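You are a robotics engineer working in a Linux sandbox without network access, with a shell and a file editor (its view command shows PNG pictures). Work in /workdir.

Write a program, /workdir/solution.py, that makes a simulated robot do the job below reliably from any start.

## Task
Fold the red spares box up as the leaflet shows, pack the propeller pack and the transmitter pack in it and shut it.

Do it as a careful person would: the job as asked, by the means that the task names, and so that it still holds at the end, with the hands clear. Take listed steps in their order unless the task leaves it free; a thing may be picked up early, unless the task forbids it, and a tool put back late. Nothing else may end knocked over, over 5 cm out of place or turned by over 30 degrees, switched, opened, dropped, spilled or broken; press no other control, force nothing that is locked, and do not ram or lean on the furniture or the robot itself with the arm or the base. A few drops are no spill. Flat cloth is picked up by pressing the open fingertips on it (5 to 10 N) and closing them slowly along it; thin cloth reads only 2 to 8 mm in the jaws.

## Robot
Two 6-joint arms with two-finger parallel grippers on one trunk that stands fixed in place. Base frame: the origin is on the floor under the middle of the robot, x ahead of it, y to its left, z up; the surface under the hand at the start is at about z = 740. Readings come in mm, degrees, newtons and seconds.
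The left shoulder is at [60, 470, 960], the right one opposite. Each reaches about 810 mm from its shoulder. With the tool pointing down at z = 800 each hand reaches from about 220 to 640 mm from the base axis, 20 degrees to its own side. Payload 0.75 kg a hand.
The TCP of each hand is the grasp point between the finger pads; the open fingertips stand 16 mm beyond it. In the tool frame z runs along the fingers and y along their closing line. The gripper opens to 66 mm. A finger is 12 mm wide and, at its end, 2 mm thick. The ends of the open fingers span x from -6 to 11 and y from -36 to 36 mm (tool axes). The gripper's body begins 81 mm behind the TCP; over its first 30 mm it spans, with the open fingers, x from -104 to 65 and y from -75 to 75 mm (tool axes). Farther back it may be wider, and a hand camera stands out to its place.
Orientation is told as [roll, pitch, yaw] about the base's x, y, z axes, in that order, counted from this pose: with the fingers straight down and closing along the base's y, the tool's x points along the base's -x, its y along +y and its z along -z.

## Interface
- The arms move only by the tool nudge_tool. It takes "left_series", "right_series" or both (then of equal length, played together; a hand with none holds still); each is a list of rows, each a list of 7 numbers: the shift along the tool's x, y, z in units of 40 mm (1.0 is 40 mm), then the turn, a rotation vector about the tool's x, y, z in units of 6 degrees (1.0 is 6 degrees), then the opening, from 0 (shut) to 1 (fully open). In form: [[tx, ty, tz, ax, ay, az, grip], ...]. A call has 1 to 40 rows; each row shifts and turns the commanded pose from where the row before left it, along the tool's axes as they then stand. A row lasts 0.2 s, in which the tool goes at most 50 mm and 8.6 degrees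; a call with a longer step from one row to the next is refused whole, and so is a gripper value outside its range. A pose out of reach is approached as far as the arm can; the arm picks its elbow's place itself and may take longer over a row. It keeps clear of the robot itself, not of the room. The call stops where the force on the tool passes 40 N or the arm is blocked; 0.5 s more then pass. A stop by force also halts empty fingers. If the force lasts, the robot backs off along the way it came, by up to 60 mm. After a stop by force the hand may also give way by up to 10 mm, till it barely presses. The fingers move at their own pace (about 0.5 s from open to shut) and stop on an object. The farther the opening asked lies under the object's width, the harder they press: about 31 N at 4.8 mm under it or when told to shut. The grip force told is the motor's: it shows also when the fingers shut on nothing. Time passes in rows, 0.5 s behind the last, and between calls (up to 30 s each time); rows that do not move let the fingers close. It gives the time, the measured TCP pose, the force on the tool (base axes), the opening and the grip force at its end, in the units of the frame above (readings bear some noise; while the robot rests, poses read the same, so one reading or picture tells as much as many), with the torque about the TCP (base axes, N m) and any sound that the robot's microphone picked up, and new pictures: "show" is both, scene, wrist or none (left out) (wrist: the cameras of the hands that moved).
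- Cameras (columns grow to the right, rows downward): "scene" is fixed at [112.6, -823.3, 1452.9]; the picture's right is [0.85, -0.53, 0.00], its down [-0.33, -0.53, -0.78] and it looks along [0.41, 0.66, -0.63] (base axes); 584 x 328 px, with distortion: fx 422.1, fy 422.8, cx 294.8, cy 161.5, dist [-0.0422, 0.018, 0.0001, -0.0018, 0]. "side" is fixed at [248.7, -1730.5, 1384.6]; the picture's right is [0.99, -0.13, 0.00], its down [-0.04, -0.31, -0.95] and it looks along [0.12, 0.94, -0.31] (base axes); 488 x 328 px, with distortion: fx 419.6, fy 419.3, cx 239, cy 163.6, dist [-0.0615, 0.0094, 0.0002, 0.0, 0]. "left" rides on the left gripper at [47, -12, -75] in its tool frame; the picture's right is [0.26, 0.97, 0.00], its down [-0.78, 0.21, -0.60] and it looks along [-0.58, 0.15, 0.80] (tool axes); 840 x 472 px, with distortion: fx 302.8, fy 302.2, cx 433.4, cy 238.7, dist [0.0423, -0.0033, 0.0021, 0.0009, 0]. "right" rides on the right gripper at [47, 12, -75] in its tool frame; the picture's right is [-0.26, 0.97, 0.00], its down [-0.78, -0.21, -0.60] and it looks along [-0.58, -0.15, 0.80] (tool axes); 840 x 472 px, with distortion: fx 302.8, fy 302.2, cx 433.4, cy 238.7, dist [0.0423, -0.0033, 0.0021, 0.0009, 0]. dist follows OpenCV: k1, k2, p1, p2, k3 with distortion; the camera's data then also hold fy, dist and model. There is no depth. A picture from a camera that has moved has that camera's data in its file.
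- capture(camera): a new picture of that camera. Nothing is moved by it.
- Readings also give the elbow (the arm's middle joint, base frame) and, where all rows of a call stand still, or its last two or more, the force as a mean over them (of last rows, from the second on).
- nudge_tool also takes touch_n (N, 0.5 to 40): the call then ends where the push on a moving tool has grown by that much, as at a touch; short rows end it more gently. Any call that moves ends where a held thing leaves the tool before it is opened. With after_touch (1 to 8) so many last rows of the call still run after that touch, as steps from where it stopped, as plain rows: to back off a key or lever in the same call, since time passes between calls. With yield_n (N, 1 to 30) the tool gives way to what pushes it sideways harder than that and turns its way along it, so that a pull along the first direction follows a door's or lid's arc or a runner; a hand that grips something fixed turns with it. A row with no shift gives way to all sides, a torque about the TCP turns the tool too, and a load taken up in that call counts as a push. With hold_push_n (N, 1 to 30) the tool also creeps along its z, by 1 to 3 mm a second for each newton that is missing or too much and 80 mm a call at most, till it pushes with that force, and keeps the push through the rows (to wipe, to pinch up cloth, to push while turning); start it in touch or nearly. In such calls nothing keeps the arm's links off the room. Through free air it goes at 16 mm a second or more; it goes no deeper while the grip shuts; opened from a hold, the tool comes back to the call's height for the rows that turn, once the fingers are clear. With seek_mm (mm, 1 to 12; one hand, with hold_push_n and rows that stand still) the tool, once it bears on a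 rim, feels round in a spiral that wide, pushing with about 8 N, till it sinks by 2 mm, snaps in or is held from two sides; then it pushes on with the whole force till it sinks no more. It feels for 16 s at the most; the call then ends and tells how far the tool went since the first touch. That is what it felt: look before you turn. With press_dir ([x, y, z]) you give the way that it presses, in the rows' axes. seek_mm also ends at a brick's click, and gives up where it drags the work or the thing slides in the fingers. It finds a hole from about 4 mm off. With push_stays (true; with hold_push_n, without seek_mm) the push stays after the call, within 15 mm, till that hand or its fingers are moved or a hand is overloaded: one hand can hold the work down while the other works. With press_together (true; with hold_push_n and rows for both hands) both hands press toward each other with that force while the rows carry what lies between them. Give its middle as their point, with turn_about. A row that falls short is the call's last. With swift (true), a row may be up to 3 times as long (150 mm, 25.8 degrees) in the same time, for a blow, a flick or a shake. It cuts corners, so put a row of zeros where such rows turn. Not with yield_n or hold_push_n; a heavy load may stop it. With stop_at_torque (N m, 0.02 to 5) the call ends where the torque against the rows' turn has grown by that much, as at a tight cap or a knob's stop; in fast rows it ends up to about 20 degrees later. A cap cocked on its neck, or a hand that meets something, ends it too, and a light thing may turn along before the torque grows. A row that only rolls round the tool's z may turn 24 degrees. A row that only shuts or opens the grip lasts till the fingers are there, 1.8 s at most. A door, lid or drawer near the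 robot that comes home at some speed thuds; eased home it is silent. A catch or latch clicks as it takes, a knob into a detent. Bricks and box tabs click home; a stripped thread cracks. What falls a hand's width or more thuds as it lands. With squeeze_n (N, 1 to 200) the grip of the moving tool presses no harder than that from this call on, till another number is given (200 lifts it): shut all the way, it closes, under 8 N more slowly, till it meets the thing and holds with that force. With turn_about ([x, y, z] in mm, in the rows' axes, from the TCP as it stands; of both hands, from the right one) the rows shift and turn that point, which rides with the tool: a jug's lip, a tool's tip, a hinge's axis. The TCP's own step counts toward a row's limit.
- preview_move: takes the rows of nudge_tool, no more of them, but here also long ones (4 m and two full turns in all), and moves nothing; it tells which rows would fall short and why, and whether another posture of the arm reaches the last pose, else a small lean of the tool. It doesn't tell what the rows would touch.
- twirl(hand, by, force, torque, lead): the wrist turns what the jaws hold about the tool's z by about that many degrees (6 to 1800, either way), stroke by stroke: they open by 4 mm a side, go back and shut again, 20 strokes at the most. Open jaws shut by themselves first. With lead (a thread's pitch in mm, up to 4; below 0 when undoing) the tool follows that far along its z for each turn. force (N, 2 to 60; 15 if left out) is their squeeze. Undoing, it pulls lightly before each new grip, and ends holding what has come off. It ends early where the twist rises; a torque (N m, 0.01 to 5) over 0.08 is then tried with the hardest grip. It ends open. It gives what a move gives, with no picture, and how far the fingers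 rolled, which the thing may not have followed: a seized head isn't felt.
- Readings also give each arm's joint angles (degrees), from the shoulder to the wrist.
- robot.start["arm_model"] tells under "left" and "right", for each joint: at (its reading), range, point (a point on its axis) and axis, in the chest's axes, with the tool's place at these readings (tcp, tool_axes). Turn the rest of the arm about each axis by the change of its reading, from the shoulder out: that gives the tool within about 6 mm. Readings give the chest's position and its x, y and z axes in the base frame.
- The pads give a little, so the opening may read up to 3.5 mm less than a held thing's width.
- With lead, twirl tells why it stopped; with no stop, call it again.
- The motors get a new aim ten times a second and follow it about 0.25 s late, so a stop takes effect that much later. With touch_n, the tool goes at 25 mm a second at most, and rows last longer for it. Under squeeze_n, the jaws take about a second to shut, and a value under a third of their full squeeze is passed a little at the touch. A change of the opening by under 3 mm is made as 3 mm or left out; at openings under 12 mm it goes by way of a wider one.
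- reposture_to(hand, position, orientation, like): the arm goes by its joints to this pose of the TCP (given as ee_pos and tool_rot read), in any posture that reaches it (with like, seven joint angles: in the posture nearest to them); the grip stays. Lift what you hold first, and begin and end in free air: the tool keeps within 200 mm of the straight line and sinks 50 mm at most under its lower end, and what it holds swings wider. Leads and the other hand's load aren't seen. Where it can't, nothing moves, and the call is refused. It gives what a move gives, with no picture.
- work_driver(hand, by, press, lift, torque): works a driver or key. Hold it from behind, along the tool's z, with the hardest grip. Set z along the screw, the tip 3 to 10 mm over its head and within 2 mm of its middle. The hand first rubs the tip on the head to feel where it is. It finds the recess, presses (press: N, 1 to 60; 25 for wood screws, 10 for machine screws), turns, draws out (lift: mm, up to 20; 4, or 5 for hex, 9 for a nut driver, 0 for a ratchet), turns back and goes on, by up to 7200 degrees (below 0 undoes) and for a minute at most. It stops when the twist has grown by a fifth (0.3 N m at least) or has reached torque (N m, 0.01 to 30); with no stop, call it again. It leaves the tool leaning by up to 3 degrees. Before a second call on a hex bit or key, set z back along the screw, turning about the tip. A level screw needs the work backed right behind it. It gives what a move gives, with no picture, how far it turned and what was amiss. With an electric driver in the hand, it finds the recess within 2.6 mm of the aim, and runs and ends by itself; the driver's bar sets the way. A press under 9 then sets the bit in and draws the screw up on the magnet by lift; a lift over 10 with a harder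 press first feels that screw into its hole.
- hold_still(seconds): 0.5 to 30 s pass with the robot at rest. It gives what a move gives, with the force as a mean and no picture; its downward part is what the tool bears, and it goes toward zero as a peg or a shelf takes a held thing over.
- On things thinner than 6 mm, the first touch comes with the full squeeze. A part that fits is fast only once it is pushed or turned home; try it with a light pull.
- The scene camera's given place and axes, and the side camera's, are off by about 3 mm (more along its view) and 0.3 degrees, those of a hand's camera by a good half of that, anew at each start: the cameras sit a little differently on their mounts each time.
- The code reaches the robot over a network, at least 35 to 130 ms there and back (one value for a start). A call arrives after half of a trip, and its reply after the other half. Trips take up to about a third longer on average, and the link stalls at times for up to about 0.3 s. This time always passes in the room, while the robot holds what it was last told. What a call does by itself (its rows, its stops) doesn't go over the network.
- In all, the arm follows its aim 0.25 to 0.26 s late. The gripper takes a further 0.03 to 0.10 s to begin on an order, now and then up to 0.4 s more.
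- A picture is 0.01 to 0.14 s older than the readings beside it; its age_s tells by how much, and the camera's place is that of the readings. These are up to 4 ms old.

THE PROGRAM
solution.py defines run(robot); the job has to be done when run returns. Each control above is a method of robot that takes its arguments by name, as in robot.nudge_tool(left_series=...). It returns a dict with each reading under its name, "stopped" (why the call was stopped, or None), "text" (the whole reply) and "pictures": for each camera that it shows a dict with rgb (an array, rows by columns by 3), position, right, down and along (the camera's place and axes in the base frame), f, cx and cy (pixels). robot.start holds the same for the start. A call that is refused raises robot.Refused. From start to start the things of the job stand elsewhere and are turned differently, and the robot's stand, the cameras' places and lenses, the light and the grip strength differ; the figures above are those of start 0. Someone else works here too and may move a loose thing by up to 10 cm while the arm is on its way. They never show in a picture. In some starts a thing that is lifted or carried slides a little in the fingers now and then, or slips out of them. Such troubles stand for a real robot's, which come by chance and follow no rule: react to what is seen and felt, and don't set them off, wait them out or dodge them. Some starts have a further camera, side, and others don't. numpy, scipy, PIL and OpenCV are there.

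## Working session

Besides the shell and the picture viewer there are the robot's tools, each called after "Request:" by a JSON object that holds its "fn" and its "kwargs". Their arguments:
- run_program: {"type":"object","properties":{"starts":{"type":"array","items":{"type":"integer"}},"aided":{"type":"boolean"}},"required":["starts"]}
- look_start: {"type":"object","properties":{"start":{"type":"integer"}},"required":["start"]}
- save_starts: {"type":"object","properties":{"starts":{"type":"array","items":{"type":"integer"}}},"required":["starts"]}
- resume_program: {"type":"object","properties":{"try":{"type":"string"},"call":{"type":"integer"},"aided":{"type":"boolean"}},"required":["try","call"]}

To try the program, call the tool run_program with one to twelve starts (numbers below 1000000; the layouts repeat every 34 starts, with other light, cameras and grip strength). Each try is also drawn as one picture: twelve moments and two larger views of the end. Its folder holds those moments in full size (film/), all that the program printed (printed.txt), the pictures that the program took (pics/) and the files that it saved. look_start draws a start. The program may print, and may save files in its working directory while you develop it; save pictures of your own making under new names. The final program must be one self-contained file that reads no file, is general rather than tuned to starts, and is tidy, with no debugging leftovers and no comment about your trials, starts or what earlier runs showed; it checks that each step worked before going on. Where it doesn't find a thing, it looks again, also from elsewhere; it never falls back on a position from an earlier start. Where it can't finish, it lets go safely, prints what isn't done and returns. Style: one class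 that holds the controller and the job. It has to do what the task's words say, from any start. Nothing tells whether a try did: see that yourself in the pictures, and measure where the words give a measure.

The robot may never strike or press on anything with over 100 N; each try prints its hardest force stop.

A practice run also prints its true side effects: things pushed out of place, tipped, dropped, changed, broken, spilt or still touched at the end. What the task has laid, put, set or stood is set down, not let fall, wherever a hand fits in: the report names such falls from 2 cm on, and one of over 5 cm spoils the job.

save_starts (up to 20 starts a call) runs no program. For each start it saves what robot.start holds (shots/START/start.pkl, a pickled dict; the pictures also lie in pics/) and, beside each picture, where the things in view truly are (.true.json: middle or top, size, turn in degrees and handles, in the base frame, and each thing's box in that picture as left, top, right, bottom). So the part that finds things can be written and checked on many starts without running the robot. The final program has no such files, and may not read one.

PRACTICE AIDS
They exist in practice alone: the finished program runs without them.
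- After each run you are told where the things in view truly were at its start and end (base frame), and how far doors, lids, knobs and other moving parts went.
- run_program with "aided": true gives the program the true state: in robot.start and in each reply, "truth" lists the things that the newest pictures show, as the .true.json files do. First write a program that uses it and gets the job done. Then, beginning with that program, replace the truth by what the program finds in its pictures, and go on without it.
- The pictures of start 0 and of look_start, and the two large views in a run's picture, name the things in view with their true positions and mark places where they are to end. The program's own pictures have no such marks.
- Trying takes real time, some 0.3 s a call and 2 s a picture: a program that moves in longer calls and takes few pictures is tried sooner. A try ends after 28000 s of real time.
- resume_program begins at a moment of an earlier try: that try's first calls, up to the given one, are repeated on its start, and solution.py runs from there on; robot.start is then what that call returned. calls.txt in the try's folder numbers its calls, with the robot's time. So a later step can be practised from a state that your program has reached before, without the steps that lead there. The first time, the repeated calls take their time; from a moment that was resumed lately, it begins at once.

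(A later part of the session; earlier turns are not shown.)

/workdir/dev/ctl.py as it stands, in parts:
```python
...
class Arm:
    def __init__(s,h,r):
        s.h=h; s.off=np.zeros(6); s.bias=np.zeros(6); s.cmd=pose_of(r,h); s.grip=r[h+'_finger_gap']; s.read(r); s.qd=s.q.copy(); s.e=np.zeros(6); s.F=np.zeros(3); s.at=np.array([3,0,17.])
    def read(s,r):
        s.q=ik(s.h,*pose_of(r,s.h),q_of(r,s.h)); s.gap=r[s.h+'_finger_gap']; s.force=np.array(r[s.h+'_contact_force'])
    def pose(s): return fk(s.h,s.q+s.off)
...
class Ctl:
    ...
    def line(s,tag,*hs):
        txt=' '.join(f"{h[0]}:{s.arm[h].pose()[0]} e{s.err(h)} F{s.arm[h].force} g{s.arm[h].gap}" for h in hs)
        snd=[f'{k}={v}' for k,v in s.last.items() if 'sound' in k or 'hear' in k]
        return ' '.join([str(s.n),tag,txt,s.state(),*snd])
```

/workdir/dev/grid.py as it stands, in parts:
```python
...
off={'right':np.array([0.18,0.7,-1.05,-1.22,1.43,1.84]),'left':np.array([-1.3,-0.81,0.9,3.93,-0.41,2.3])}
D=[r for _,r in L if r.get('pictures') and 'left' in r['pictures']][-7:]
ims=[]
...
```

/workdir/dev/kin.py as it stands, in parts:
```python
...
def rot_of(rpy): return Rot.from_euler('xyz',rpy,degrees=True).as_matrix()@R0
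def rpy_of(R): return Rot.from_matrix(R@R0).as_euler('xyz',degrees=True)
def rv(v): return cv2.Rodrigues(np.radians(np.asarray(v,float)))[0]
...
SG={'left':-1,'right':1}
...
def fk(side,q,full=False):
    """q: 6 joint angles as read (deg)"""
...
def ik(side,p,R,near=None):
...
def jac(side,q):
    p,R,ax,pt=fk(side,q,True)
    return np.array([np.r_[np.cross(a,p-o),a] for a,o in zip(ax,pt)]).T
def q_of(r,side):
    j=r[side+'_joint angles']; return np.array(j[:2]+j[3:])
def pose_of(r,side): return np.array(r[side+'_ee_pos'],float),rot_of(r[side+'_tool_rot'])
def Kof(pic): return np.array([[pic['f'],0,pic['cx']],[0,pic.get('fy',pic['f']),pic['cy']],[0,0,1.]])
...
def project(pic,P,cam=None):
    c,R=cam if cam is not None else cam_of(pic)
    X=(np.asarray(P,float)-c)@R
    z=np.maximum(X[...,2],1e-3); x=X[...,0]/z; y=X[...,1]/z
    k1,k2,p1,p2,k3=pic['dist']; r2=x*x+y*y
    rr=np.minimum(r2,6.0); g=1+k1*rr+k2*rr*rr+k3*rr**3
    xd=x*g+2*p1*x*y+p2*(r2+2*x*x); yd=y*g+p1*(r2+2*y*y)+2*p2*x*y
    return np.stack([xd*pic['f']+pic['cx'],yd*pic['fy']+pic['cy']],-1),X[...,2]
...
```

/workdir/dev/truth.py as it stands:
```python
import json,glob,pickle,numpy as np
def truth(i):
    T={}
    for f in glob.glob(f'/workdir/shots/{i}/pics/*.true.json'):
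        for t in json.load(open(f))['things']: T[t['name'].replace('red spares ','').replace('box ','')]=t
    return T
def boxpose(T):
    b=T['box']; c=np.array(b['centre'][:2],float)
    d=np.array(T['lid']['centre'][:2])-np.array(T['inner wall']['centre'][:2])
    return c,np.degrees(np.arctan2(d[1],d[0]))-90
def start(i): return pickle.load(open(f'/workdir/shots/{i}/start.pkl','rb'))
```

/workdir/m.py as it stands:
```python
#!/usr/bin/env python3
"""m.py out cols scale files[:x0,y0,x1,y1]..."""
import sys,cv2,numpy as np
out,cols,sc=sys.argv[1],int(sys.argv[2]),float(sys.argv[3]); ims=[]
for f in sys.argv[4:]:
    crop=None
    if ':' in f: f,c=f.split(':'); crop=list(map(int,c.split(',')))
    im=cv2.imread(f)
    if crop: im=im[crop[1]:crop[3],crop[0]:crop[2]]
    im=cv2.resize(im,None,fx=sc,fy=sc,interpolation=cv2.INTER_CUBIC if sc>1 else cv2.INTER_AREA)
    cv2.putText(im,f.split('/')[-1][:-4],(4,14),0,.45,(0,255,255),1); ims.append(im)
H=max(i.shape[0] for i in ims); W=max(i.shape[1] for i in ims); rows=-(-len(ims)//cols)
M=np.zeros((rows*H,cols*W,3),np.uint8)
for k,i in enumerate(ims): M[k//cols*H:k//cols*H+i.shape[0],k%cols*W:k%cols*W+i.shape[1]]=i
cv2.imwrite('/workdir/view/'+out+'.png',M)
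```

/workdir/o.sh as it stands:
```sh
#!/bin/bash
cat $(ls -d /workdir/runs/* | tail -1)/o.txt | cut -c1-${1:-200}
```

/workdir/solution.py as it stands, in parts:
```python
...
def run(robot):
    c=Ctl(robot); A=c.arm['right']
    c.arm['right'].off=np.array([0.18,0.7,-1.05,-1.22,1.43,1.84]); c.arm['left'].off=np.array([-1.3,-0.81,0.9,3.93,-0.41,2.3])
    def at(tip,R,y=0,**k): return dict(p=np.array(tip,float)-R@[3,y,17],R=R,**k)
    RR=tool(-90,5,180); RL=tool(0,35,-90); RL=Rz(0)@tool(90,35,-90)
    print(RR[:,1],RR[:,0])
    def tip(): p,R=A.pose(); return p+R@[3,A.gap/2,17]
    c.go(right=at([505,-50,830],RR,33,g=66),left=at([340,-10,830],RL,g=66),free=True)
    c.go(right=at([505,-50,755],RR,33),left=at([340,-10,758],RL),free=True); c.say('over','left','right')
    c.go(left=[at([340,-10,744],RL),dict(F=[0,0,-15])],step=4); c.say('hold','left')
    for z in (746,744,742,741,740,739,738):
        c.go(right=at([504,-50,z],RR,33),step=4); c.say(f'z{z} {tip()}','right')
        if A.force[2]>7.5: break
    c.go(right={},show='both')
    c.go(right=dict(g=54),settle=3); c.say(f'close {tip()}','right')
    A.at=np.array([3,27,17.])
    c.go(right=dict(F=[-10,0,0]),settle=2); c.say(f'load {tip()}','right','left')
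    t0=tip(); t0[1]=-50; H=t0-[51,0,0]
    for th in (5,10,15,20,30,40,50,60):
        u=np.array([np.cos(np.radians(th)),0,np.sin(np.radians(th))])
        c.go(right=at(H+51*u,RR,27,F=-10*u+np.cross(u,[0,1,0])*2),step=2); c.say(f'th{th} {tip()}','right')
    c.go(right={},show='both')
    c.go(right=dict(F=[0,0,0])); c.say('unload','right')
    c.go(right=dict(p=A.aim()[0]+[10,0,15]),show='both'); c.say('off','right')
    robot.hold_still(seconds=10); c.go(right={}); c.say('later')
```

Request:
{"fn": "run_program", "kwargs": {"starts": [17], "aided": true}}

```text
start 17: the program crashed; ended at 0 s after 0 calls; force stops 0; side effects: none; picture: runs/014_start17/film.png
truly, at the start (base frame, mm): red spares box middle [361.0, -15.0, 741.0], turned 180.0 degrees; propeller pack middle [392.0, 272.0, 749.0], turned -150.0 degrees; red spares box inside top [361.0, -17.0, 743.0], turned 180.0 degrees; transmitter pack middle [654.0, 157.0, 749.0], turned 97.0 degrees; red spares box right side middle [249.0, -15.0, 741.0], turned to 0.0 degrees (shut 90.0, open 0.0); red spares box right back ear middle [249.0, -122.0, 741.0], turned to 0.0 degrees (shut 90.0, open 0.0); red spares box back wall middle [361.0, -122.0, 741.0], turned to -0.0 degrees (shut 90.0, open 0.0); red spares box right front ear middle [249.0, 93.0, 741.0], turned to -0.0 degrees (shut 90.0, open 0.0); red spares box front wall middle [361.0, 92.0, 741.0], turned to -0.0 degrees (shut 90.0, open 0.0); red spares box right lid wing middle [259.0, -227.0, 741.0], turned to 0.0 degrees (shut 90.0, open 0.0); red spares box lid middle [361.0, -224.0, 741.0], turned to 0.0 degrees (shut 90.0, open 0.0); red spares box wall top middle [361.0, 121.0, 741.0], turned to -0.0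 degrees (shut 90.0, open 0.0); red spares box left side middle [473.0, -15.0, 741.0], turned to 0.0 degrees (shut 90.0, open 0.0); red spares box left back ear middle [473.0, -122.0, 741.0], turned to 0.0 degrees (shut 90.0, open 0.0); red spares box inner wall middle [361.0, 150.0, 741.0], turned to -0.0 degrees (shut 90.0, open 0.0); red spares box left front ear middle [473.0, 92.0, 741.0], turned to -0.0 degrees (shut 90.0, open 0.0)
truly, at the end (base frame, mm): red spares box middle [361.0, -15.0, 741.0], turned 180.0 degrees; propeller pack middle [392.0, 272.0, 749.0], turned -150.0 degrees; red spares box inside top [361.0, -17.0, 743.0], turned 180.0 degrees; transmitter pack middle [654.0, 157.0, 749.0], turned 97.0 degrees; red spares box right side middle [249.0, -15.0, 741.0], turned to 0.0 degrees (shut 90.0, open 0.0); red spares box right back ear middle [249.0, -122.0, 741.0], turned to 0.0 degrees (shut 90.0, open 0.0); red spares box back wall middle [361.0, -122.0, 741.0], turned to -0.0 degrees (shut 90.0, open 0.0); red spares box right front ear middle [249.0, 93.0, 741.0], turned to -0.0 degrees (shut 90.0, open 0.0); red spares box front wall middle [361.0, 92.0, 741.0], turned to -0.0 degrees (shut 90.0, open 0.0); red spares box right lid wing middle [259.0, -227.0, 741.0], turned to 0.0 degrees (shut 90.0, open 0.0); red spares box lid middle [361.0, -224.0, 741.0], turned to 0.0 degrees (shut 90.0, open 0.0); red spares box wall top middle [361.0, 121.0, 741.0], turned to -0.0 degrees (shut 90.0, open 0.0); red spares box left side middle [473.0, -15.0, 741.0], turned to 0.0 degrees (shut 90.0, open 0.0); red spares box left back ear middle [473.0, -122.0, 741.0], turned to 0.0 degrees (shut 90.0, open 0.0); red spares box inner wall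 middle [361.0, 150.0, 741.0], turned to -0.0 degrees (shut 90.0, open 0.0); red spares box left front ear middle [473.0, 92.0, 741.0], turned to -0.0 degrees (shut 90.0, open 0.0)
truly, parts that move: red spares box right side turns from 90 (shut) to 0 (open) degrees: 0 at the start, 0 to 0 on the way, 0 at the end; red spares box right back ear turns from 90 (shut) to 0 (open) degrees: 0 at the start, 0 to 0 on the way, 0 at the end; red spares box back wall turns from 90 (shut) to 0 (open) degrees: -0 at the start, -0 to -0 on the way, -0 at the end; red spares box right front ear turns from 90 (shut) to 0 (open) degrees: -0 at the start, -0 to -0 on the way, -0 at the end; red spares box front wall turns from 90 (shut) to 0 (open) degrees: -0 at the start, -0 to -0 on the way, -0 at the end; red spares box right lid wing turns from 90 (shut) to 0 (open) degrees: 0 at the start, 0 to 0 on the way, 0 at the end; red spares box lid turns from 90 (shut) to 0 (open) degrees: 0 at the start, 0 to 0 on the way, 0 at the end; red spares box wall top turns from 90 (shut) to 0 (open) degrees: -0 at the start, -0 to -0 on the way, -0 at the end
Traceback (most recent call last):
  File "solution.py", line 10, in run
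    c.go(right=at([505,-50,830],RR,33,g=66),left=at([340,-10,830],RL,g=66),free=True)
    ~~~~^^^^^^^^^^^^^^^^^^^^^^^^^^^^^^^^^^^^^^^^^^^^^^^^^^^^^^^^^^^^^^^^^^^^^^^^^^^^^
  File "/workdir/dev/ctl.py", line 43, in go
    rows[h].append(s.arm[h].row(a['p']+(b['p']-a['p'])*t,a['R']@rv(w*t),a['g']+(b['g']-a['g'])*t,a['F']+(b['F']-a['F'])*t))
                   ~~~~~~~~~~~~^^^^^^^^^^^^^^^^^^^^^^^^^^^^^^^^^^^^^^^^^^^^^^^^^^^^^^^^^^^^^^^^^^^^^^^^^^^^^^^^^^^^^^^^^^^
  File "/workdir/dev/ctl.py", line 16, in row
    if q is None: raise RuntimeError(f'unreachable {s.h} {p}')
                  ^^^^^^^^^^^^^^^^^^^^^^^^^^^^^^^^^^^^^^^^^^^^
RuntimeError: unreachable right [473.6 -53.  849.8]
```

```bash
cd /workdir; ./o.sh
```

```text
[ 1.   0.  -0.1] [-0.  1.  0.]
```

```bash
cd /workdir; cat > dev/mock.py <<'E'
import sys,os,runpy,pickle; sys.path.insert(0,'/workdir/dev')
from kin import *
from truth import truth,start
import json,glob
class Mock:
    class Refused(Exception): pass
    def __init__(s,i):
        s.start=start(i); s.start['truth']=[t for f in glob.glob(f'/workdir/shots/{i}/pics/*.true.json') for t in json.load(open(f))['things']]
        s.cmd={h:pose_of(s.start,h) for h in SG}; s.g={h:66 for h in SG}; s.q={h:q_of(s.start,h) for h in SG}; s.t=0; s.lo={h:s.q[h].copy() for h in SG}; s.hi={h:s.q[h].copy() for h in SG}
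    def reply(s):
        r=dict(s.start); r['stopped']=None; r['t']=s.t
        for h in SG:
            p,R=fk(h,s.q[h]); q=s.q[h]; r[h+'_ee_pos']=list(p); r[h+'_tool_rot']=list(rpy_of(R)); r[h+'_joint angles']=[q[0],q[1],0,*q[2:]]; r[h+'_finger_gap']=s.g[h]
            r[h+'_contact_force']=[0,0,0]
        return r
    def nudge_tool(s,**a):
        for h in SG:
            rows=a.get(h+'_series') or []; assert len(rows)<=40
            for w in rows:
                w=np.array(w); assert np.linalg.norm(w[:3])*40<=50 and np.linalg.norm(w[3:6])*6<=8.6 and 0<=w[6]<=1,w
                p,R=s.cmd[h]; s.cmd[h]=(p+R@w[:3]*40,R@rv(w[3:6]*6)); s.g[h]=w[6]*66
                q=ik(h,*s.cmd[h],s.q[h])
                if q is None: print('MOCK out of reach',h,s.cmd[h][0],file=sys.stderr)
                else: s.q[h]=q; s.lo[h]=np.minimum(s.lo[h],q); s.hi[h]=np.maximum(s.hi[h],q)
        s.t+=1; return s.reply()
    def capture(s,camera): return s.reply()
    def hold_still(s,seconds): return s.reply()
    def reposture_to(s,hand,position,orientation,like=None):
        s.cmd[hand]=(np.array(position),rot_of(orientation)); s.q[hand]=ik(hand,*s.cmd[hand],None if like is None else np.array(like[:2]+like[3:])); return s.reply()
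if __name__=='__main__':
    os.makedirs('/tmp/mock',exist_ok=True); os.chdir('/tmp/mock'); m=Mock(int(sys.argv[1]))
    runpy.run_path(sys.argv[2] if len(sys.argv)>2 else '/workdir/solution.py')['run'](m)
    for h in SG: print('ok',h,np.round(m.lo[h]),np.round(m.hi[h]),file=sys.stderr)
E
sed -i 's/,-50,/,-80,/g; s/t0\[1\]=-50/t0[1]=-80/; s/\[340,-10,/[340,-35,/g; s/\[505,-80,830\]/[505,-80,800]/' solution.py; python3 dev/mock.py 17
```

```text
ok left [32.  9. 86.  0. 26. 32.] [ 55.  48.  91.  48.  85. 113.]
ok right [42. 26. 44.  0. 70. 62.] [ 62.  62.  75.   6.  82. 132.]
```

Request:
{"fn": "run_program", "kwargs": {"starts": [17], "aided": true}}

```text
start 17: the program ran to its end; ended at 47 s after 26 calls; force stops 0; side effects: kit box is still touched; picture: runs/015_start17/film.png
truly, at the start (base frame, mm): red spares box middle [361.0, -15.0, 741.0], turned 180.0 degrees; propeller pack middle [392.0, 272.0, 749.0], turned -150.0 degrees; red spares box inside top [361.0, -17.0, 743.0], turned 180.0 degrees; transmitter pack middle [654.0, 157.0, 749.0], turned 97.0 degrees; red spares box right side middle [249.0, -15.0, 741.0], turned to 0.0 degrees (shut 90.0, open 0.0); red spares box right back ear middle [249.0, -122.0, 741.0], turned to 0.0 degrees (shut 90.0, open 0.0); red spares box back wall middle [361.0, -122.0, 741.0], turned to -0.0 degrees (shut 90.0, open 0.0); red spares box right front ear middle [249.0, 93.0, 741.0], turned to -0.0 degrees (shut 90.0, open 0.0); red spares box front wall middle [361.0, 92.0, 741.0], turned to -0.0 degrees (shut 90.0, open 0.0); red spares box right lid wing middle [259.0, -227.0, 741.0], turned to 0.0 degrees (shut 90.0, open 0.0); red spares box lid middle [361.0, -224.0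, 741.0], turned to 0.0 degrees (shut 90.0, open 0.0); red spares box wall top middle [361.0, 121.0, 741.0], turned to -0.0 degrees (shut 90.0, open 0.0); red spares box left side middle [473.0, -15.0, 741.0], turned to 0.0 degrees (shut 90.0, open 0.0); red spares box left back ear middle [473.0, -122.0, 741.0], turned to 0.0 degrees (shut 90.0, open 0.0); red spares box inner wall middle [361.0, 150.0, 741.0], turned to -0.0 degrees (shut 90.0, open 0.0); red spares box left front ear middle [473.0, 92.0, 741.0], turned to -0.0 degrees (shut 90.0, open 0.0)
truly, at the end (base frame, mm): red spares box middle [353.0, -18.0, 741.0], turned 176.0 degrees; propeller pack middle [392.0, 272.0, 749.0], turned -150.0 degrees; red spares box inside top [353.0, -20.0, 743.0], turned 176.0 degrees; transmitter pack middle [654.0, 157.0, 749.0], turned 97.0 degrees; red spares box left back ear middle [457.0, -131.0, 749.0], turned to 0.1 degrees (shut 90.0, open 0.0); red spares box left side middle [463.0, -25.0, 749.0], turned to 18.2 degrees (shut 90.0, open 0.0); red spares box right side middle [241.0, -11.0, 742.0], turned to 0.1 degrees (shut 90.0, open 0.0); red spares box back wall middle [346.0, -125.0, 741.0], turned to 0.1 degrees (shut 90.0, open 0.0); red spares box front wall middle [359.0, 89.0, 742.0], turned to 0.0 degrees (shut 90.0, open 0.0); red spares box right back ear middle [234.0, -118.0, 742.0], turned to 0.1 degrees (shut 90.0, open 0.0); red spares box wall top middle [361.0, 118.0, 742.0], turned to -0.0 degrees (shut 90.0, open 0.0); red spares box right front ear middle [248.0, 96.0, 742.0], turned to -0.0 degrees (shut 90.0, open 0.0); red spares box left lid wing middle [441.0, -236.0, 742.0], turned to 0.0 degrees (shut 90.0, open 0.0);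 red spares box left front ear middle [470.0, 83.0, 749.0], turned to -0.0 degrees (shut 90.0, open 0.0); red spares box inner wall middle [363.0, 146.0, 742.0], turned to -0.0 degrees (shut 90.0, open 0.0); red spares box lid middle [340.0, -227.0, 742.0], turned to -0.1 degrees (shut 90.0, open 0.0)
truly, parts that move: red spares box right side turns from 90 (shut) to 0 (open) degrees: 0 at the start, 0 to 0.1 on the way, 0.1 at the end; red spares box right back ear turns from 90 (shut) to 0 (open) degrees: 0 at the start, 0 to 0.1 on the way, 0.1 at the end; red spares box back wall turns from 90 (shut) to 0 (open) degrees: -0 at the start, -0 to 0.1 on the way, 0.1 at the end; red spares box right front ear turns from 90 (shut) to 0 (open) degrees: -0 at the start, -0 to -0 on the way, -0 at the end; red spares box front wall turns from 90 (shut) to 0 (open) degrees: -0 at the start, -0 to -0 on the way, 0 at the end; red spares box right lid wing turns from 90 (shut) to 0 (open) degrees: 0 at the start, 0 to 0 on the way, 0 at the end; red spares box lid turns from 90 (shut) to 0 (open) degrees: 0 at the start, -0.1 to 0 on the way, -0.1 at the end; red spares box wall top turns from 90 (shut) to 0 (open) degrees: -0 at the start, -0 to -0 on the way, -0 at the end
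```

```bash
cd /workdir; ./o.sh
```

```text
[ 1.   0.  -0.1] [-0.  1.  0.]
2 over l:[340.8 -24.3 769.9] e[ 0.8 -1.5 -0.3] F[-4.7  6.5  4.5] g66.0 r:[472.6 -82.6 773.9] e[-1.   0.4 -0.9] F[3.2 3.2 3.6] g66.0 box [361.0, -15.0, 741.0] 180.0 t0 
3 hold l:[341.6 -25.7 759.2] e[ 1.6 -3.   3. ] F[  6.2 -10.4  13.4] g66.0 box [361.0, -15.0, 741.0] 180.0 t0 
4 z746 [503.2 -79.9 745. ] r:[471.9 -83.  764.8] e[-0.7 -0.  -1. ] F[4.8 4.3 3. ] g66.0 box [361.0, -15.0, 741.0] 180.0 t0 
5 z744 [503.2 -80.2 744. ] r:[471.9 -83.3 763.8] e[-0.7 -0.3  0. ] F[2.7 2.4 2.6] g66.0 box [361.0, -15.0, 741.0] 180.0 t0 
6 z742 [502.  -80.8 739.5] r:[470.8 -83.8 759.5] e[-1.9 -0.8 -2.3] F[0.5 1.1 2.5] g66.0 box [361.0, -14.0, 741.0] 180.0 t0 
7 z741 [502.  -80.8 739.3] r:[470.8 -83.8 759.3] e[-1.9 -0.8 -1.5] F[-2.6 -2.4  2.2] g66.0 box [360.0, -14.0, 741.0] 180.0 t0 
8 z740 [502.1 -80.8 737.9] r:[470.8 -83.9 757.9] e[-1.8 -0.9 -1.9] F[-3.3 -3.2  4.1] g66.0 box [360.0, -14.0, 741.0] 180.0 t0 
9 z739 [502.2 -80.8 737.9] r:[471.1 -83.9 757.8] e[-1.6 -0.9 -1. ] F[-1.3 -1.3  6.3] g65.8 box [360.0, -14.0, 741.0] 180.0 t0 
10 z738 [502.1 -80.8 737.8] r:[471.1 -83.9 757.8] e[-1.5 -0.9  0. ] F[-15.1 -13.5   5.4] g65.5 box [360.0, -14.0, 741.0] 180.0 t0 
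12 close [497.6 -80.  737.8] r:[472.4 -83.1 757. ] e[-0.2 -0.1 -0.8] F[2.6 2.  4.9] g53.5 box [360.0, -14.0, 741.0] 180.0 t0 
13 load [497.  -80.2 737.9] r:[471.2 -83.4 757.3] e[-1.4 -0.4 -0.5] F[21.2 12.   6.3] g55.0 l:[341.3 -24.8 759.3] e[ 1.3 -2.1  3.1] F[ 3.  -6.  16.4] g66.0 box [360.0, -14.0, 741.0] 180.0 t0 
14 th5 [492.3 -84.3 738.2] r:[466.8 -86.8 758.1] e[-4.6 -3.8 -3.5] F[22.9 11.  -5. ] g55.0 box [357.0, -15.0, 741.0] 179.0 t0 
15 th10 [491.3 -85.3 739.2] r:[465.8 -87.8 759.1] e[-5.  -4.8 -6.9] F[16.4  6.9 -5.5] g55.0 box [356.0, -16.0, 741.0] 178.0 t0 ls=1
16 th15 [489.1 -87.8 741.4] r:[463.8 -90.1 761.6] e[-6.1 -7.1 -8.8] F[13.9  2.  -4.6] g55.0 box [355.0, -17.0, 741.0] 178.0 t0 ls=4
17 th20 [488.8 -87.9 744.4] r:[463.5 -90.2 764.6] e[ -5.1  -7.2 -10. ] F[21.4 11.8 -5.2] g55.0 box [355.0, -17.0, 741.0] 178.0 t0 ls=7
18 th30 [485.3 -91.2 750.3] r:[460.  -93.3 770.6] e[ -4.8 -10.3 -12. ] F[24.9 12.1 -5.1] g55.2 box [353.0, -18.0, 741.0] 177.0 t0 ls=14
19 th40 [482.9 -92.  756.3] r:[457.5 -94.  776.7] e[ -2.2 -11.  -13.3] F[23.1 11.1 -4. ] g55.2 box [353.0, -18.0, 741.0] 177.0 t0 ls=21
20 th50 [478.9 -92.  764.3] r:[453.5 -94.  784.5] e[  0.1 -11.  -11.7] F[21.7  9.5 -1.5] g55.0 box [353.0, -18.0, 741.0] 176.0 t0 ls=31
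21 th60 [473.1 -91.3 772.7] r:[447.6 -93.4 792.6] e[  1.4 -10.4  -8.7] F[20.9  9.4  0.4] g55.0 box [353.0, -18.0, 741.0] 176.0 t0 ls=43
23 unload r:[443.1 -86.4 793.1] e[-3.  -3.4 -8.2] F[ 3.2  3.2 -2.2] g53.5 box [353.0, -18.0, 741.0] 176.0 t0 ls=18
24 off r:[457.6 -84.5 816.1] e[ 1.5 -1.5 -0.2] F[-11.4 -11.   -1.2] g53.5 box [353.0, -18.0, 741.0] 176.0 t0 ls=18
25 later  box [353.0, -18.0, 741.0] 176.0 t0 ls=18
```

```bash
cd /workdir; cat > dev/ident.py <<'E'
import sys; sys.path.insert(0,'/workdir/dev')
from kin import *
import pickle
np.set_printoptions(suppress=True,precision=3,linewidth=200)
def grav(h,q):
    p,R,ax,pt=fk(h,q,True)
    ms=[(1,0.8,(pt[1]+pt[2])/2),(2,0.35,pt[2]*.7+pt[3]*.3),(3,0.42,pt[2]*.25+pt[3]*.75),(4,.12,pt[3]+50*R[:,2]),(5,.85,pt[3]+105*R[:,2]-10*R[:,0])]
    return np.array([sum(np.cross((c-pt[j])/1000,[0,0,-9.81*m])@ax[j] for k,m,c in ms if k>=j) for j in range(6)])
for h in SG:
    X=[]
    for f in ('005','006'):
        for cmd,r in pickle.load(open(f'/workdir/runs/{f}_start17/log.pkl','rb')):
            if cmd is None or h+'_torque' not in r or r.get('stopped'): continue
            q=ik(h,*pose_of(r,h),q_of(r,h)); qc=ik(h,*cmd[h],q)
            if qc is None: continue
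            J=jac(h,q); t=J[:3].T@np.array(r[h+'_contact_force'])/1000+J[3:].T@np.array(r[h+'_torque'])
            X.append((qc-q,t,grav(h,q)))
    X=np.array(X); ok=np.abs(X[:,0]).max(1)<3; X=X[ok]; print(h,len(X),len(ok))
    for j in range(6):
        A=np.c_[X[:,1,j],X[:,2,j],np.ones(len(X))]; y=X[:,0,j]; w=np.ones(len(y))
        for _ in range(8):
            c=np.linalg.lstsq(A*w[:,None],y*w,rcond=None)[0]; e=y-A@c; s=1.48*np.median(abs(e))+1e-4; w=1/np.sqrt(1+(e/s/2)**2)
        print(j,'K',round(-57.3/c[0]),'deg/Nm grav',c[1:].round(3),'res',round(s,3),'tau range',np.percentile(X[:,1,j],[2,15,85,98]),'G',np.percentile(X[:,2,j],[2,98]))
E
python3 dev/ident.py
```

```text
left 101 101
0 K 589 deg/Nm grav [0.    0.033] res 0.071 tau range [-1.143 -0.183  0.597  1.259] G [0. 0.]
1 K 319 deg/Nm grav [-0.003 -0.332] res 0.312 tau range [-1.631 -0.622  1.066  2.462] G [ 3.75  10.409]
2 K 438 deg/Nm grav [ 0.352 -1.437] res 0.157 tau range [-3.369 -1.816  2.208  4.581] G [3.607 4.403]
3 K 592 deg/Nm grav [-0.526  0.1  ] res 0.112 tau range [-0.418 -0.143  0.151  0.242] G [-0.569  0.267]
4 K -1908 deg/Nm grav [-0.953  0.08 ] res 0.122 tau range [-2.403 -0.883  1.171  3.374] G [-0.189  0.438]
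5 K -116 deg/Nm grav [ 1.042 -0.078] res 0.227 tau range [-0.074 -0.041  0.038  0.064] G [-0.017  0.042]
right 101 101
0 K 932 deg/Nm grav [ 0.   -0.02] res 0.171 tau range [-0.75  -0.291  0.285  1.063] G [0. 0.]
1 K -2918 deg/Nm grav [-0.126  0.576] res 0.493 tau range [-1.37  -0.655  1.238  2.023] G [3.699 8.884]
2 K 339 deg/Nm grav [-0.061  0.09 ] res 0.276 tau range [-2.84  -1.618  2.723  3.817] G [3.475 4.136]
3 K 321 deg/Nm grav [-0.05  -0.125] res 0.204 tau range [-0.249 -0.148  0.108  0.334] G [-0.357  0.313]
4 K -566 deg/Nm grav [-0.142 -0.082] res 0.255 tau range [-1.797 -0.883  1.724  2.574] G [-0.065  0.331]
5 K 26 deg/Nm grav [2.209 0.008] res 0.179 tau range [-0.076 -0.035  0.034  0.046] G [-0.026  0.033]
```

```bash
cd /workdir; cat > /tmp/a.py <<'E'
import sys; sys.path.insert(0,'/workdir/dev')
from kin import *
import pickle
np.set_printoptions(suppress=True,precision=2,linewidth=200)
h='right'
for cmd,r in pickle.load(open('/workdir/runs/006_start17/log.pkl','rb'))[:36]:
    q=ik(h,*pose_of(r,h),q_of(r,h)); qc=ik(h,*cmd[h],q)
    J=jac(h,q); F=np.array(r[h+'_contact_force']); T=np.array(r[h+'_torque'])
    print(qc-q,F,T,-(J[:3].T@F/1000+J[3:].T@T))
E
python3 /tmp/a.py
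```

```text
[ 0.04 -1.94 -0.17  0.02  0.01 -0.08] [ 5.7  6.6 -0.3] [-0.06  0.08 -0.03] [ 0.2   0.43  2.84  0.02  1.62 -0.03]
[-0.36 -1.95 -0.1   0.15 -0.07 -0.26] [ 2.2  4.2 -3.6] [ 0.01  0.04 -0.01] [-0.49 -1.22  0.54 -0.22  0.79 -0.01]
[-0.12 -1.9  -0.16  0.09 -0.07  0.11] [ 3.5  3.  -1.6] [-0.03 -0.05  0.  ] [ 0.11 -0.32  1.15  0.09  0.88  0.01]
[ 0.03 -1.9  -0.09  0.16 -0.13 -0.28] [ 3.2  2.  -2.4] [ 0.04 -0.03 -0.01] [ 0.45 -0.71  0.62  0.15  0.7  -0.01]
[ 0.04 -0.13 -0.18 -0.08  0.04  0.01] [-0.9 -2.3  1.4] [ 0.15 -0.09  0.01] [ 0.36  0.56 -0.27  0.12 -0.26  0.01]
[-0.01 -2.04 -0.23  0.09  0.06 -0.08] [ 5.8  5.1 -2.3] [-0.12  0.13  0.01] [ 0.36 -0.57  1.83  0.12  1.28  0.01]
[-0.05 -2.14 -0.13  0.12 -0.06 -0.14] [ 1.8  3.4 -3.9] [ 0.23 -0.13 -0.01] [-0.4  -1.26  0.27 -0.21  0.83 -0.02]
[-0.05 -0.14 -0.22  0.2   0.01 -0.2 ] [-0.9 -0.3  2.1] [-0.1   0.    0.02] [-0.22  0.78  0.27 -0.01 -0.17  0.03]
[-0.04 -0.23  0.21 -0.01 -0.06 -0.01] [0.2 0.2 3. ] [ 0.06 -0.01 -0.01] [ 0.02  1.3   0.98 -0.04  0.17 -0.01]
[-0.02 -0.37 -0.46 -0.07 -0.1   0.16] [-6.8 -6.9 -1. ] [ 0.14 -0.17  0.  ] [-0.18 -0.84 -3.37 -0.02 -1.72  0.01]
[-0.02 -0.44 -0.63  0.01 -0.19  0.01] [-6.4 -7.9 -1.6] [-0.04  0.04  0.01] [ 0.24 -1.24 -3.82  0.1  -2.1   0.01]
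[ 0.12 -0.47  0.17 -0.23  0.03  0.43] [1.  2.2 3.3] [-0.12  0.02  0.  ] [-0.32  1.47  1.66 -0.07  0.46  0.01]
[ 0.12 -0.54  0.03  0.29  0.04  0.19] [-0.1 -0.4  1.3] [ 0.1  -0.16  0.  ] [0.08 0.72 0.45 0.06 0.16 0.02]
[ 0.15 -0.48 -0.06 -0.35 -0.1   0.31] [-1.  -1.3  0.4] [ 0.1  -0.08 -0.03] [ 0.09  0.2  -0.31  0.   -0.18 -0.03]
[-0.04 -0.53 -0.05 -0.07 -0.14 -0.19] [ 0.3 -0.4  2.1] [-0.02  0.09 -0.03] [ 0.24  0.82  0.52  0.03 -0.03 -0.03]
[-0.1  -0.56 -0.07  0.04 -0.11 -0.08] [1.9 2.5 2.2] [-0.21  0.13  0.01] [-0.12  0.91  1.47 -0.    0.44  0.02]
[-0.06 -0.53 -0.14  0.05  0.05 -0.01] [-0.5  0.2  0.9] [ 0.03 -0.1   0.02] [-0.23  0.45  0.28 -0.03  0.07  0.03]
[ 0.01 -0.5  -0.25 -0.11 -0.27  0.2 ] [0.4 0.6 1.6] [-0.23  0.1   0.03] [-0.08  0.5   0.48  0.07 -0.05  0.04]
[ 0.05 -0.54 -0.23  0.02 -0.21  0.32] [0.  0.1 2. ] [-0.13  0.22 -0.02] [-0.01  0.65  0.4  -0.09 -0.14 -0.04]
[ 0.04 -0.52 -0.26 -0.02  0.37  0.21] [ 0.6 -0.2  0.5] [ 0.16 -0.17 -0.04] [ 0.29  0.47  0.47  0.09  0.3  -0.03]
[ 0.06 -0.54 -0.28 -0.14  0.16  0.43] [-0.7 -0.5  0.2] [ 0.17 -0.11  0.02] [-0.1   0.23 -0.03 -0.05  0.04  0.02]
[ 0.05 -0.55 -0.27 -0.05  0.12 -0.16] [-2.  -1.2  0.4] [ 0.11 -0.15  0.01] [-0.3   0.21 -0.46 -0.07 -0.25  0.02]
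[-0.   -0.61 -0.21  0.1  -0.   -0.65] [-1.2 -1.7  0.4] [ 0.19 -0.07 -0.02] [ 0.13  0.22 -0.4  -0.03 -0.21 -0.03]
[-0.   -0.63 -0.21  0.12 -0.03 -0.13] [1.5 0.8 1.7] [-0.09  0.17 -0.02] [ 0.27  0.66  0.87  0.02  0.19 -0.03]
[-0.2  -1.92 -1.   -0.15 -0.28 -0.08] [-0.7 -0.2 -3.5] [-0.14  0.19 -0.03] [-0.13 -1.85 -1.58 -0.12 -0.54 -0.03]
[ 0.25 -0.24  0.05 -0.07  0.42  0.6 ] [2.8 1.2 1.8] [ 0.16 -0.18  0.04] [0.54 1.23 1.69 0.25 0.8  0.05]
[ 0.04 -2.04 -0.98 -0.43 -0.24  0.41] [-0.8 -0.2 -3.9] [-0.19  0.13 -0.06] [-0.13 -2.02 -1.73 -0.07 -0.57 -0.04]
[ 0.26 -0.28  0.31 -0.06 -0.08  0.18] [1.7 0.5 1.3] [ 0.11 -0.23  0.05] [0.36 0.9  1.1  0.26 0.54 0.06]
[-0.2  -2.05 -0.64 -0.03 -0.53 -0.15] [ 1.3  1.9 -3.1] [-0.18  0.17 -0.04] [-0.17 -1.57 -0.55 -0.09  0.02 -0.03]
[ 0.21 -0.19  0.32 -0.13 -0.06  0.27] [0.6 0.3 2.2] [ 0.16 -0.19  0.02] [0.1  1.19 1.03 0.07 0.38 0.03]
[ 0.17 -0.31  0.3  -0.14 -0.24  0.23] [0.8 0.  2.8] [ 0.12 -0.17  0.08] [0.17 1.37 1.09 0.16 0.31 0.09]
[ 0.17 -0.32  0.14 -0.24 -0.25  0.28] [0.9 1.4 2.1] [ 0.03 -0.09 -0.02] [-0.04  1.08  1.21 -0.03  0.42 -0.02]
[ 0.15 -0.34 -0.01 -0.17 -0.21  0.23] [0.8 0.2 2.1] [ 0.04 -0.08  0.03] [0.17 0.98 0.85 0.1  0.22 0.03]
[ 0.14 -0.4  -0.08 -0.22 -0.18  0.25] [-0.5 -0.5  1.8] [ 0.02 -0.09  0.04] [-0.07  0.72  0.26  0.05 -0.07  0.04]
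[ 0.03 -2.02 -0.82 -0.36 -0.12  0.3 ] [ 1.1  1.  -3.4] [-0.11  0.21 -0.04] [ 0.1  -1.55 -0.67 -0.06 -0.01 -0.05]
[ 0.1  -1.93 -0.68 -0.38 -0.03  0.39] [ 1.4  2.1 -3.1] [-0.15  0.2  -0.02] [-0.14 -1.37 -0.26 -0.11  0.17 -0.03]
```

```bash
cd /workdir; cat > /tmp/a.py <<'E'
import sys; sys.path.insert(0,'/workdir/dev')
from truth import *
for i in range(34):
    T=truth(i); f=lambda n:(str([int(v) for v in T[n]['centre'][:2]])+' '+str(int(T[n].get('yaw',0)))) if n in T else '-'
    print(i,f('box'),'| lid',f('lid')[:11],'| P',f('propeller pack'),'| T',f('transmitter pack'),[ (n,f(n)) for n in T if 'leaf' in n])
print(list(T))
E
python3 /tmp/a.py; ./m.py a 2 1.3 shots/31/pics/000_scene.png shots/31/pics/000_right.png
```

```text
0 [416, -175] -149 | lid [524, -354] | P [345, 149] 150 | T [458, 193] 88 []
1 [435, -259] 149 | lid [327, -438] | P [382, -32] 23 | T [521, 53] 95 []
2 [337, -56] 145 | lid [218, -229] | P [344, 374] -38 | T [581, 108] -172 []
3 [403, -62] 159 | lid [327, -257] | P [376, 247] -141 | T [662, 207] -172 []
4 [373, -287] 172 | lid [344, -495] | P [405, 110] 171 | T [403, -30] -34 []
5 [394, -178] -154 | lid [485, -366] | P [315, 162] 5 | T [456, 80] 68 []
6 [334, -41] 156 | lid [249, -233] | P [364, 238] 10 | T [541, 210] -61 []
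7 [299, -236] 158 | lid [221, -430] | P [549, -39] 113 | T [370, 136] 38 [('leaflet', '[630, -414] -91')]
8 [327, -109] 155 | lid [238, -298] | P [317, 254] 31 | T [465, 102] 18 []
9 [406, -132] -155 | lid [495, -321] | P [360, 151] 33 | T [543, 118] 115 []
10 [341, -106] 168 | lid [297, -311] | P [345, 148] -171 | T [516, 170] 66 [('leaflet', '[672, -197] -88')]
11 [455, -167] -159 | lid [530, -362] | P [332, 204] -63 | T [450, 106] 51 []
12 [446, -74] 172 | lid [416, -281] | P [309, 161] 103 | T [410, 247] 24 []
13 [464, 21] 179 | lid [461, -188] | P [343, 286] 35 | T [496, 297] -170 []
14 [369, -49] -176 | lid [384, -258] | P [397, 247] 138 | T [582, 200] 108 []
15 [329, -73] 144 | lid [207, -243] | P [356, 269] -176 | T [537, 142] 128 []
16 [368, -221] 173 | lid [341, -428] | P [316, 164] 95 | T [487, 165] 66 []
17 [361, -15] 180 | lid [361, -224] | P [392, 272] -150 | T [654, 157] 97 []
18 [433, -203] -164 | lid [490, -404] | P [355, 113] -39 | T [507, 98] -11 []
19 [275, -72] -167 | lid [322, -276] | P [358, 225] 77 | T [497, 49] 176 []
20 [283, -68] -172 | lid [312, -275] | P [446, 273] -82 | T [305, 186] 75 []
21 [385, -5] 167 | lid [338, -209] | P [381, 248] 151 | T [587, 132] -147 []
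22 [444, -284] 174 | lid [423, -492] | P [418, 110] -99 | T [591, -23] -15 []
23 [364, -22] 162 | lid [298, -221] | P [317, 266] 91 | T [484, 220] -110 []
24 [353, -25] 165 | lid [300, -228] | P [331, 219] 167 | T [330, 345] 40 []
25 [434, -121] 157 | lid [353, -314] | P [466, 186] 133 | T [644, 167] -36 []
26 [298, -176] 171 | lid [264, -382] | P [403, 114] 130 | T [513, 53] -105 [('leaflet', '[675, -232] -99')]
27 [341, -60] -160 | lid [411, -257] | P [357, 230] 12 | T [587, 234] 169 []
28 [336, -156] -168 | lid [379, -361] | P [290, 180] 91 | T [455, 88] 44 []
29 [332, -168] 166 | lid [281, -372] | P [534, 200] 149 | T [401, 137] -176 [('leaflet', '[669, -238] -107')]
30 [379, -126] -170 | lid [416, -332] | P [584, 45] -56 | T [455, 199] -81 []
31 [445, -293] 15 | lid [389, -92]  | P [379, 124] 32 | T [559, 94] 149 []
32 [275, -46] 164 | lid [216, -247] | P [552, 103] 130 | T [372, 228] -44 []
33 [395, -134] 170 | lid [358, -339] | P [442, 208] -157 | T [436, 107] 167 []
['box', 'propeller pack', 'inside', 'transmitter pack', 'right side', 'right back ear', 'back wall', 'right front ear', 'front wall', 'wall top', 'left side', 'inner wall', 'right lid wing', 'left back ear', 'lid', 'left front ear']
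```

View /workdir/view/a.png

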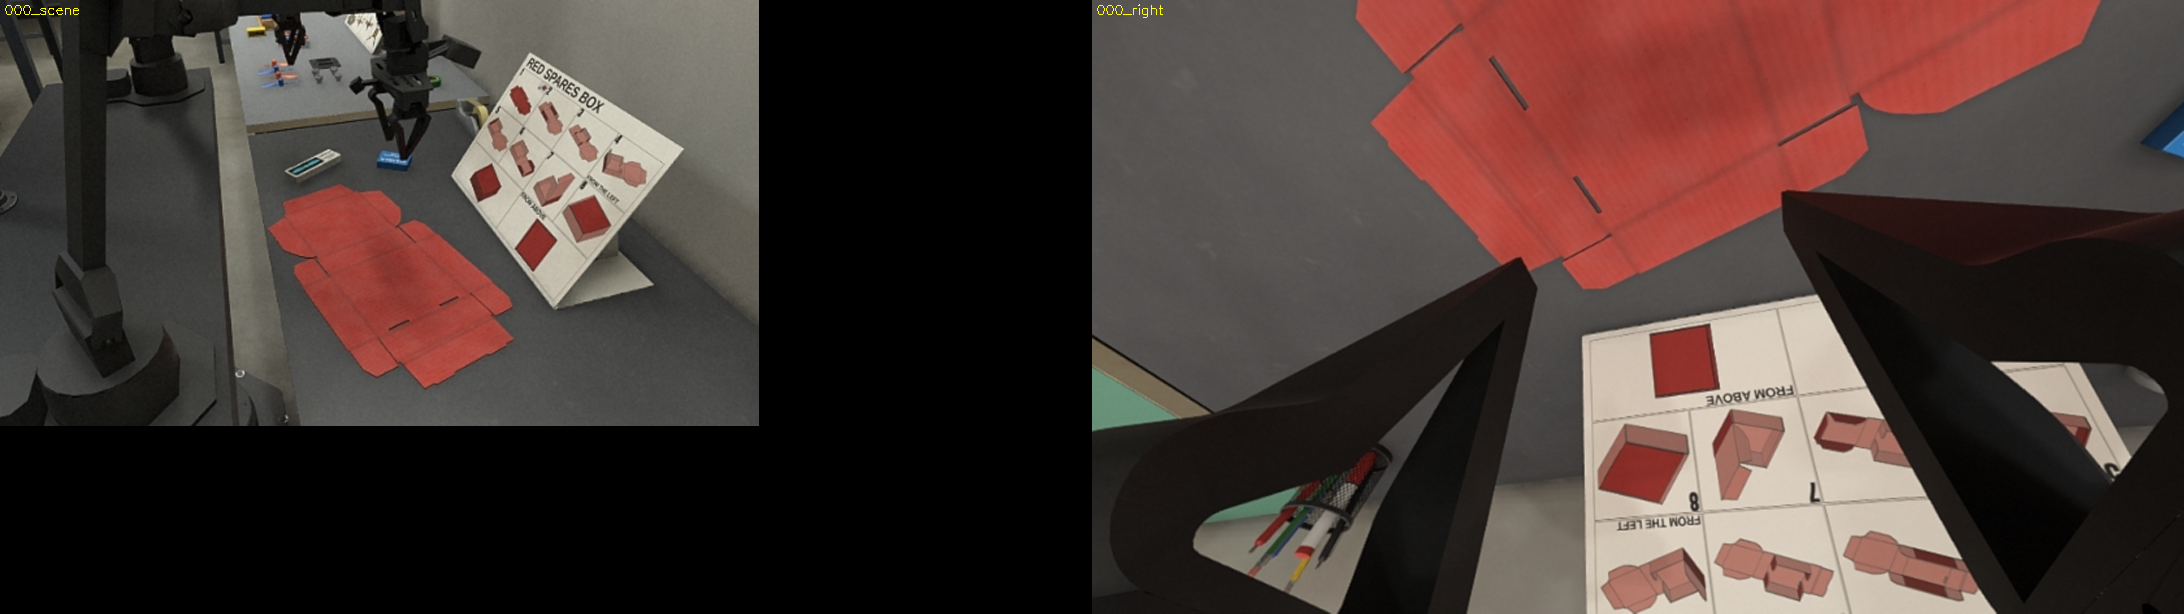

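```bash
cd /workdir; cat > dev/top.py <<'E'
import sys; sys.path.insert(0,'/workdir/dev')
from kin import *
from truth import *
ims=[]
for i in map(int,sys.argv[1:]):
    r=start(i); S=3.; x=np.arange(900,0,-S); y=np.arange(650,-700,-S); Y,X=np.meshgrid(y,x); P=np.stack([X,Y,0*X+740],-1)
    out=np.zeros(P.shape,np.uint8)
    for c in ('scene','left'):
        pic=r['pictures'][c]; uv,z=project(pic,P); uv=uv.astype(np.float32)
        im=cv2.remap(pic['rgb'][...,::-1].copy(),uv[...,0],uv[...,1],cv2.INTER_LINEAR); m=(im.max(2)>(50 if c=='left' else 0))&(z>50); out[m]=im[m]
    for v in range(-600,700,100): k=int((650-v)/S); cv2.line(out,(k,0),(k,8 if v%200 else 300),(0,200,0),1); cv2.putText(out,str(v),(k-10,298),0,.3,(0,255,255))
    for v in range(100,900,100): k=int((900-v)/S); cv2.line(out,(0,k),(8 if v%200 else 450,k),(0,200,0),1); cv2.putText(out,str(v),(0,k),0,.3,(0,255,255))
    cv2.putText(out,str(i),(400,20),0,.7,(0,255,255),2); ims.append(out)
while len(ims)%4: ims.append(0*ims[0])
cv2.imwrite('/workdir/view/a.png',np.vstack([np.hstack(ims[k:k+4]) for k in range(0,len(ims),4)]))
E
python3 dev/top.py 1 4 7 22 31 16 18 26 2 15 19 20 32 6 13 25
```

```text
(no output)
```

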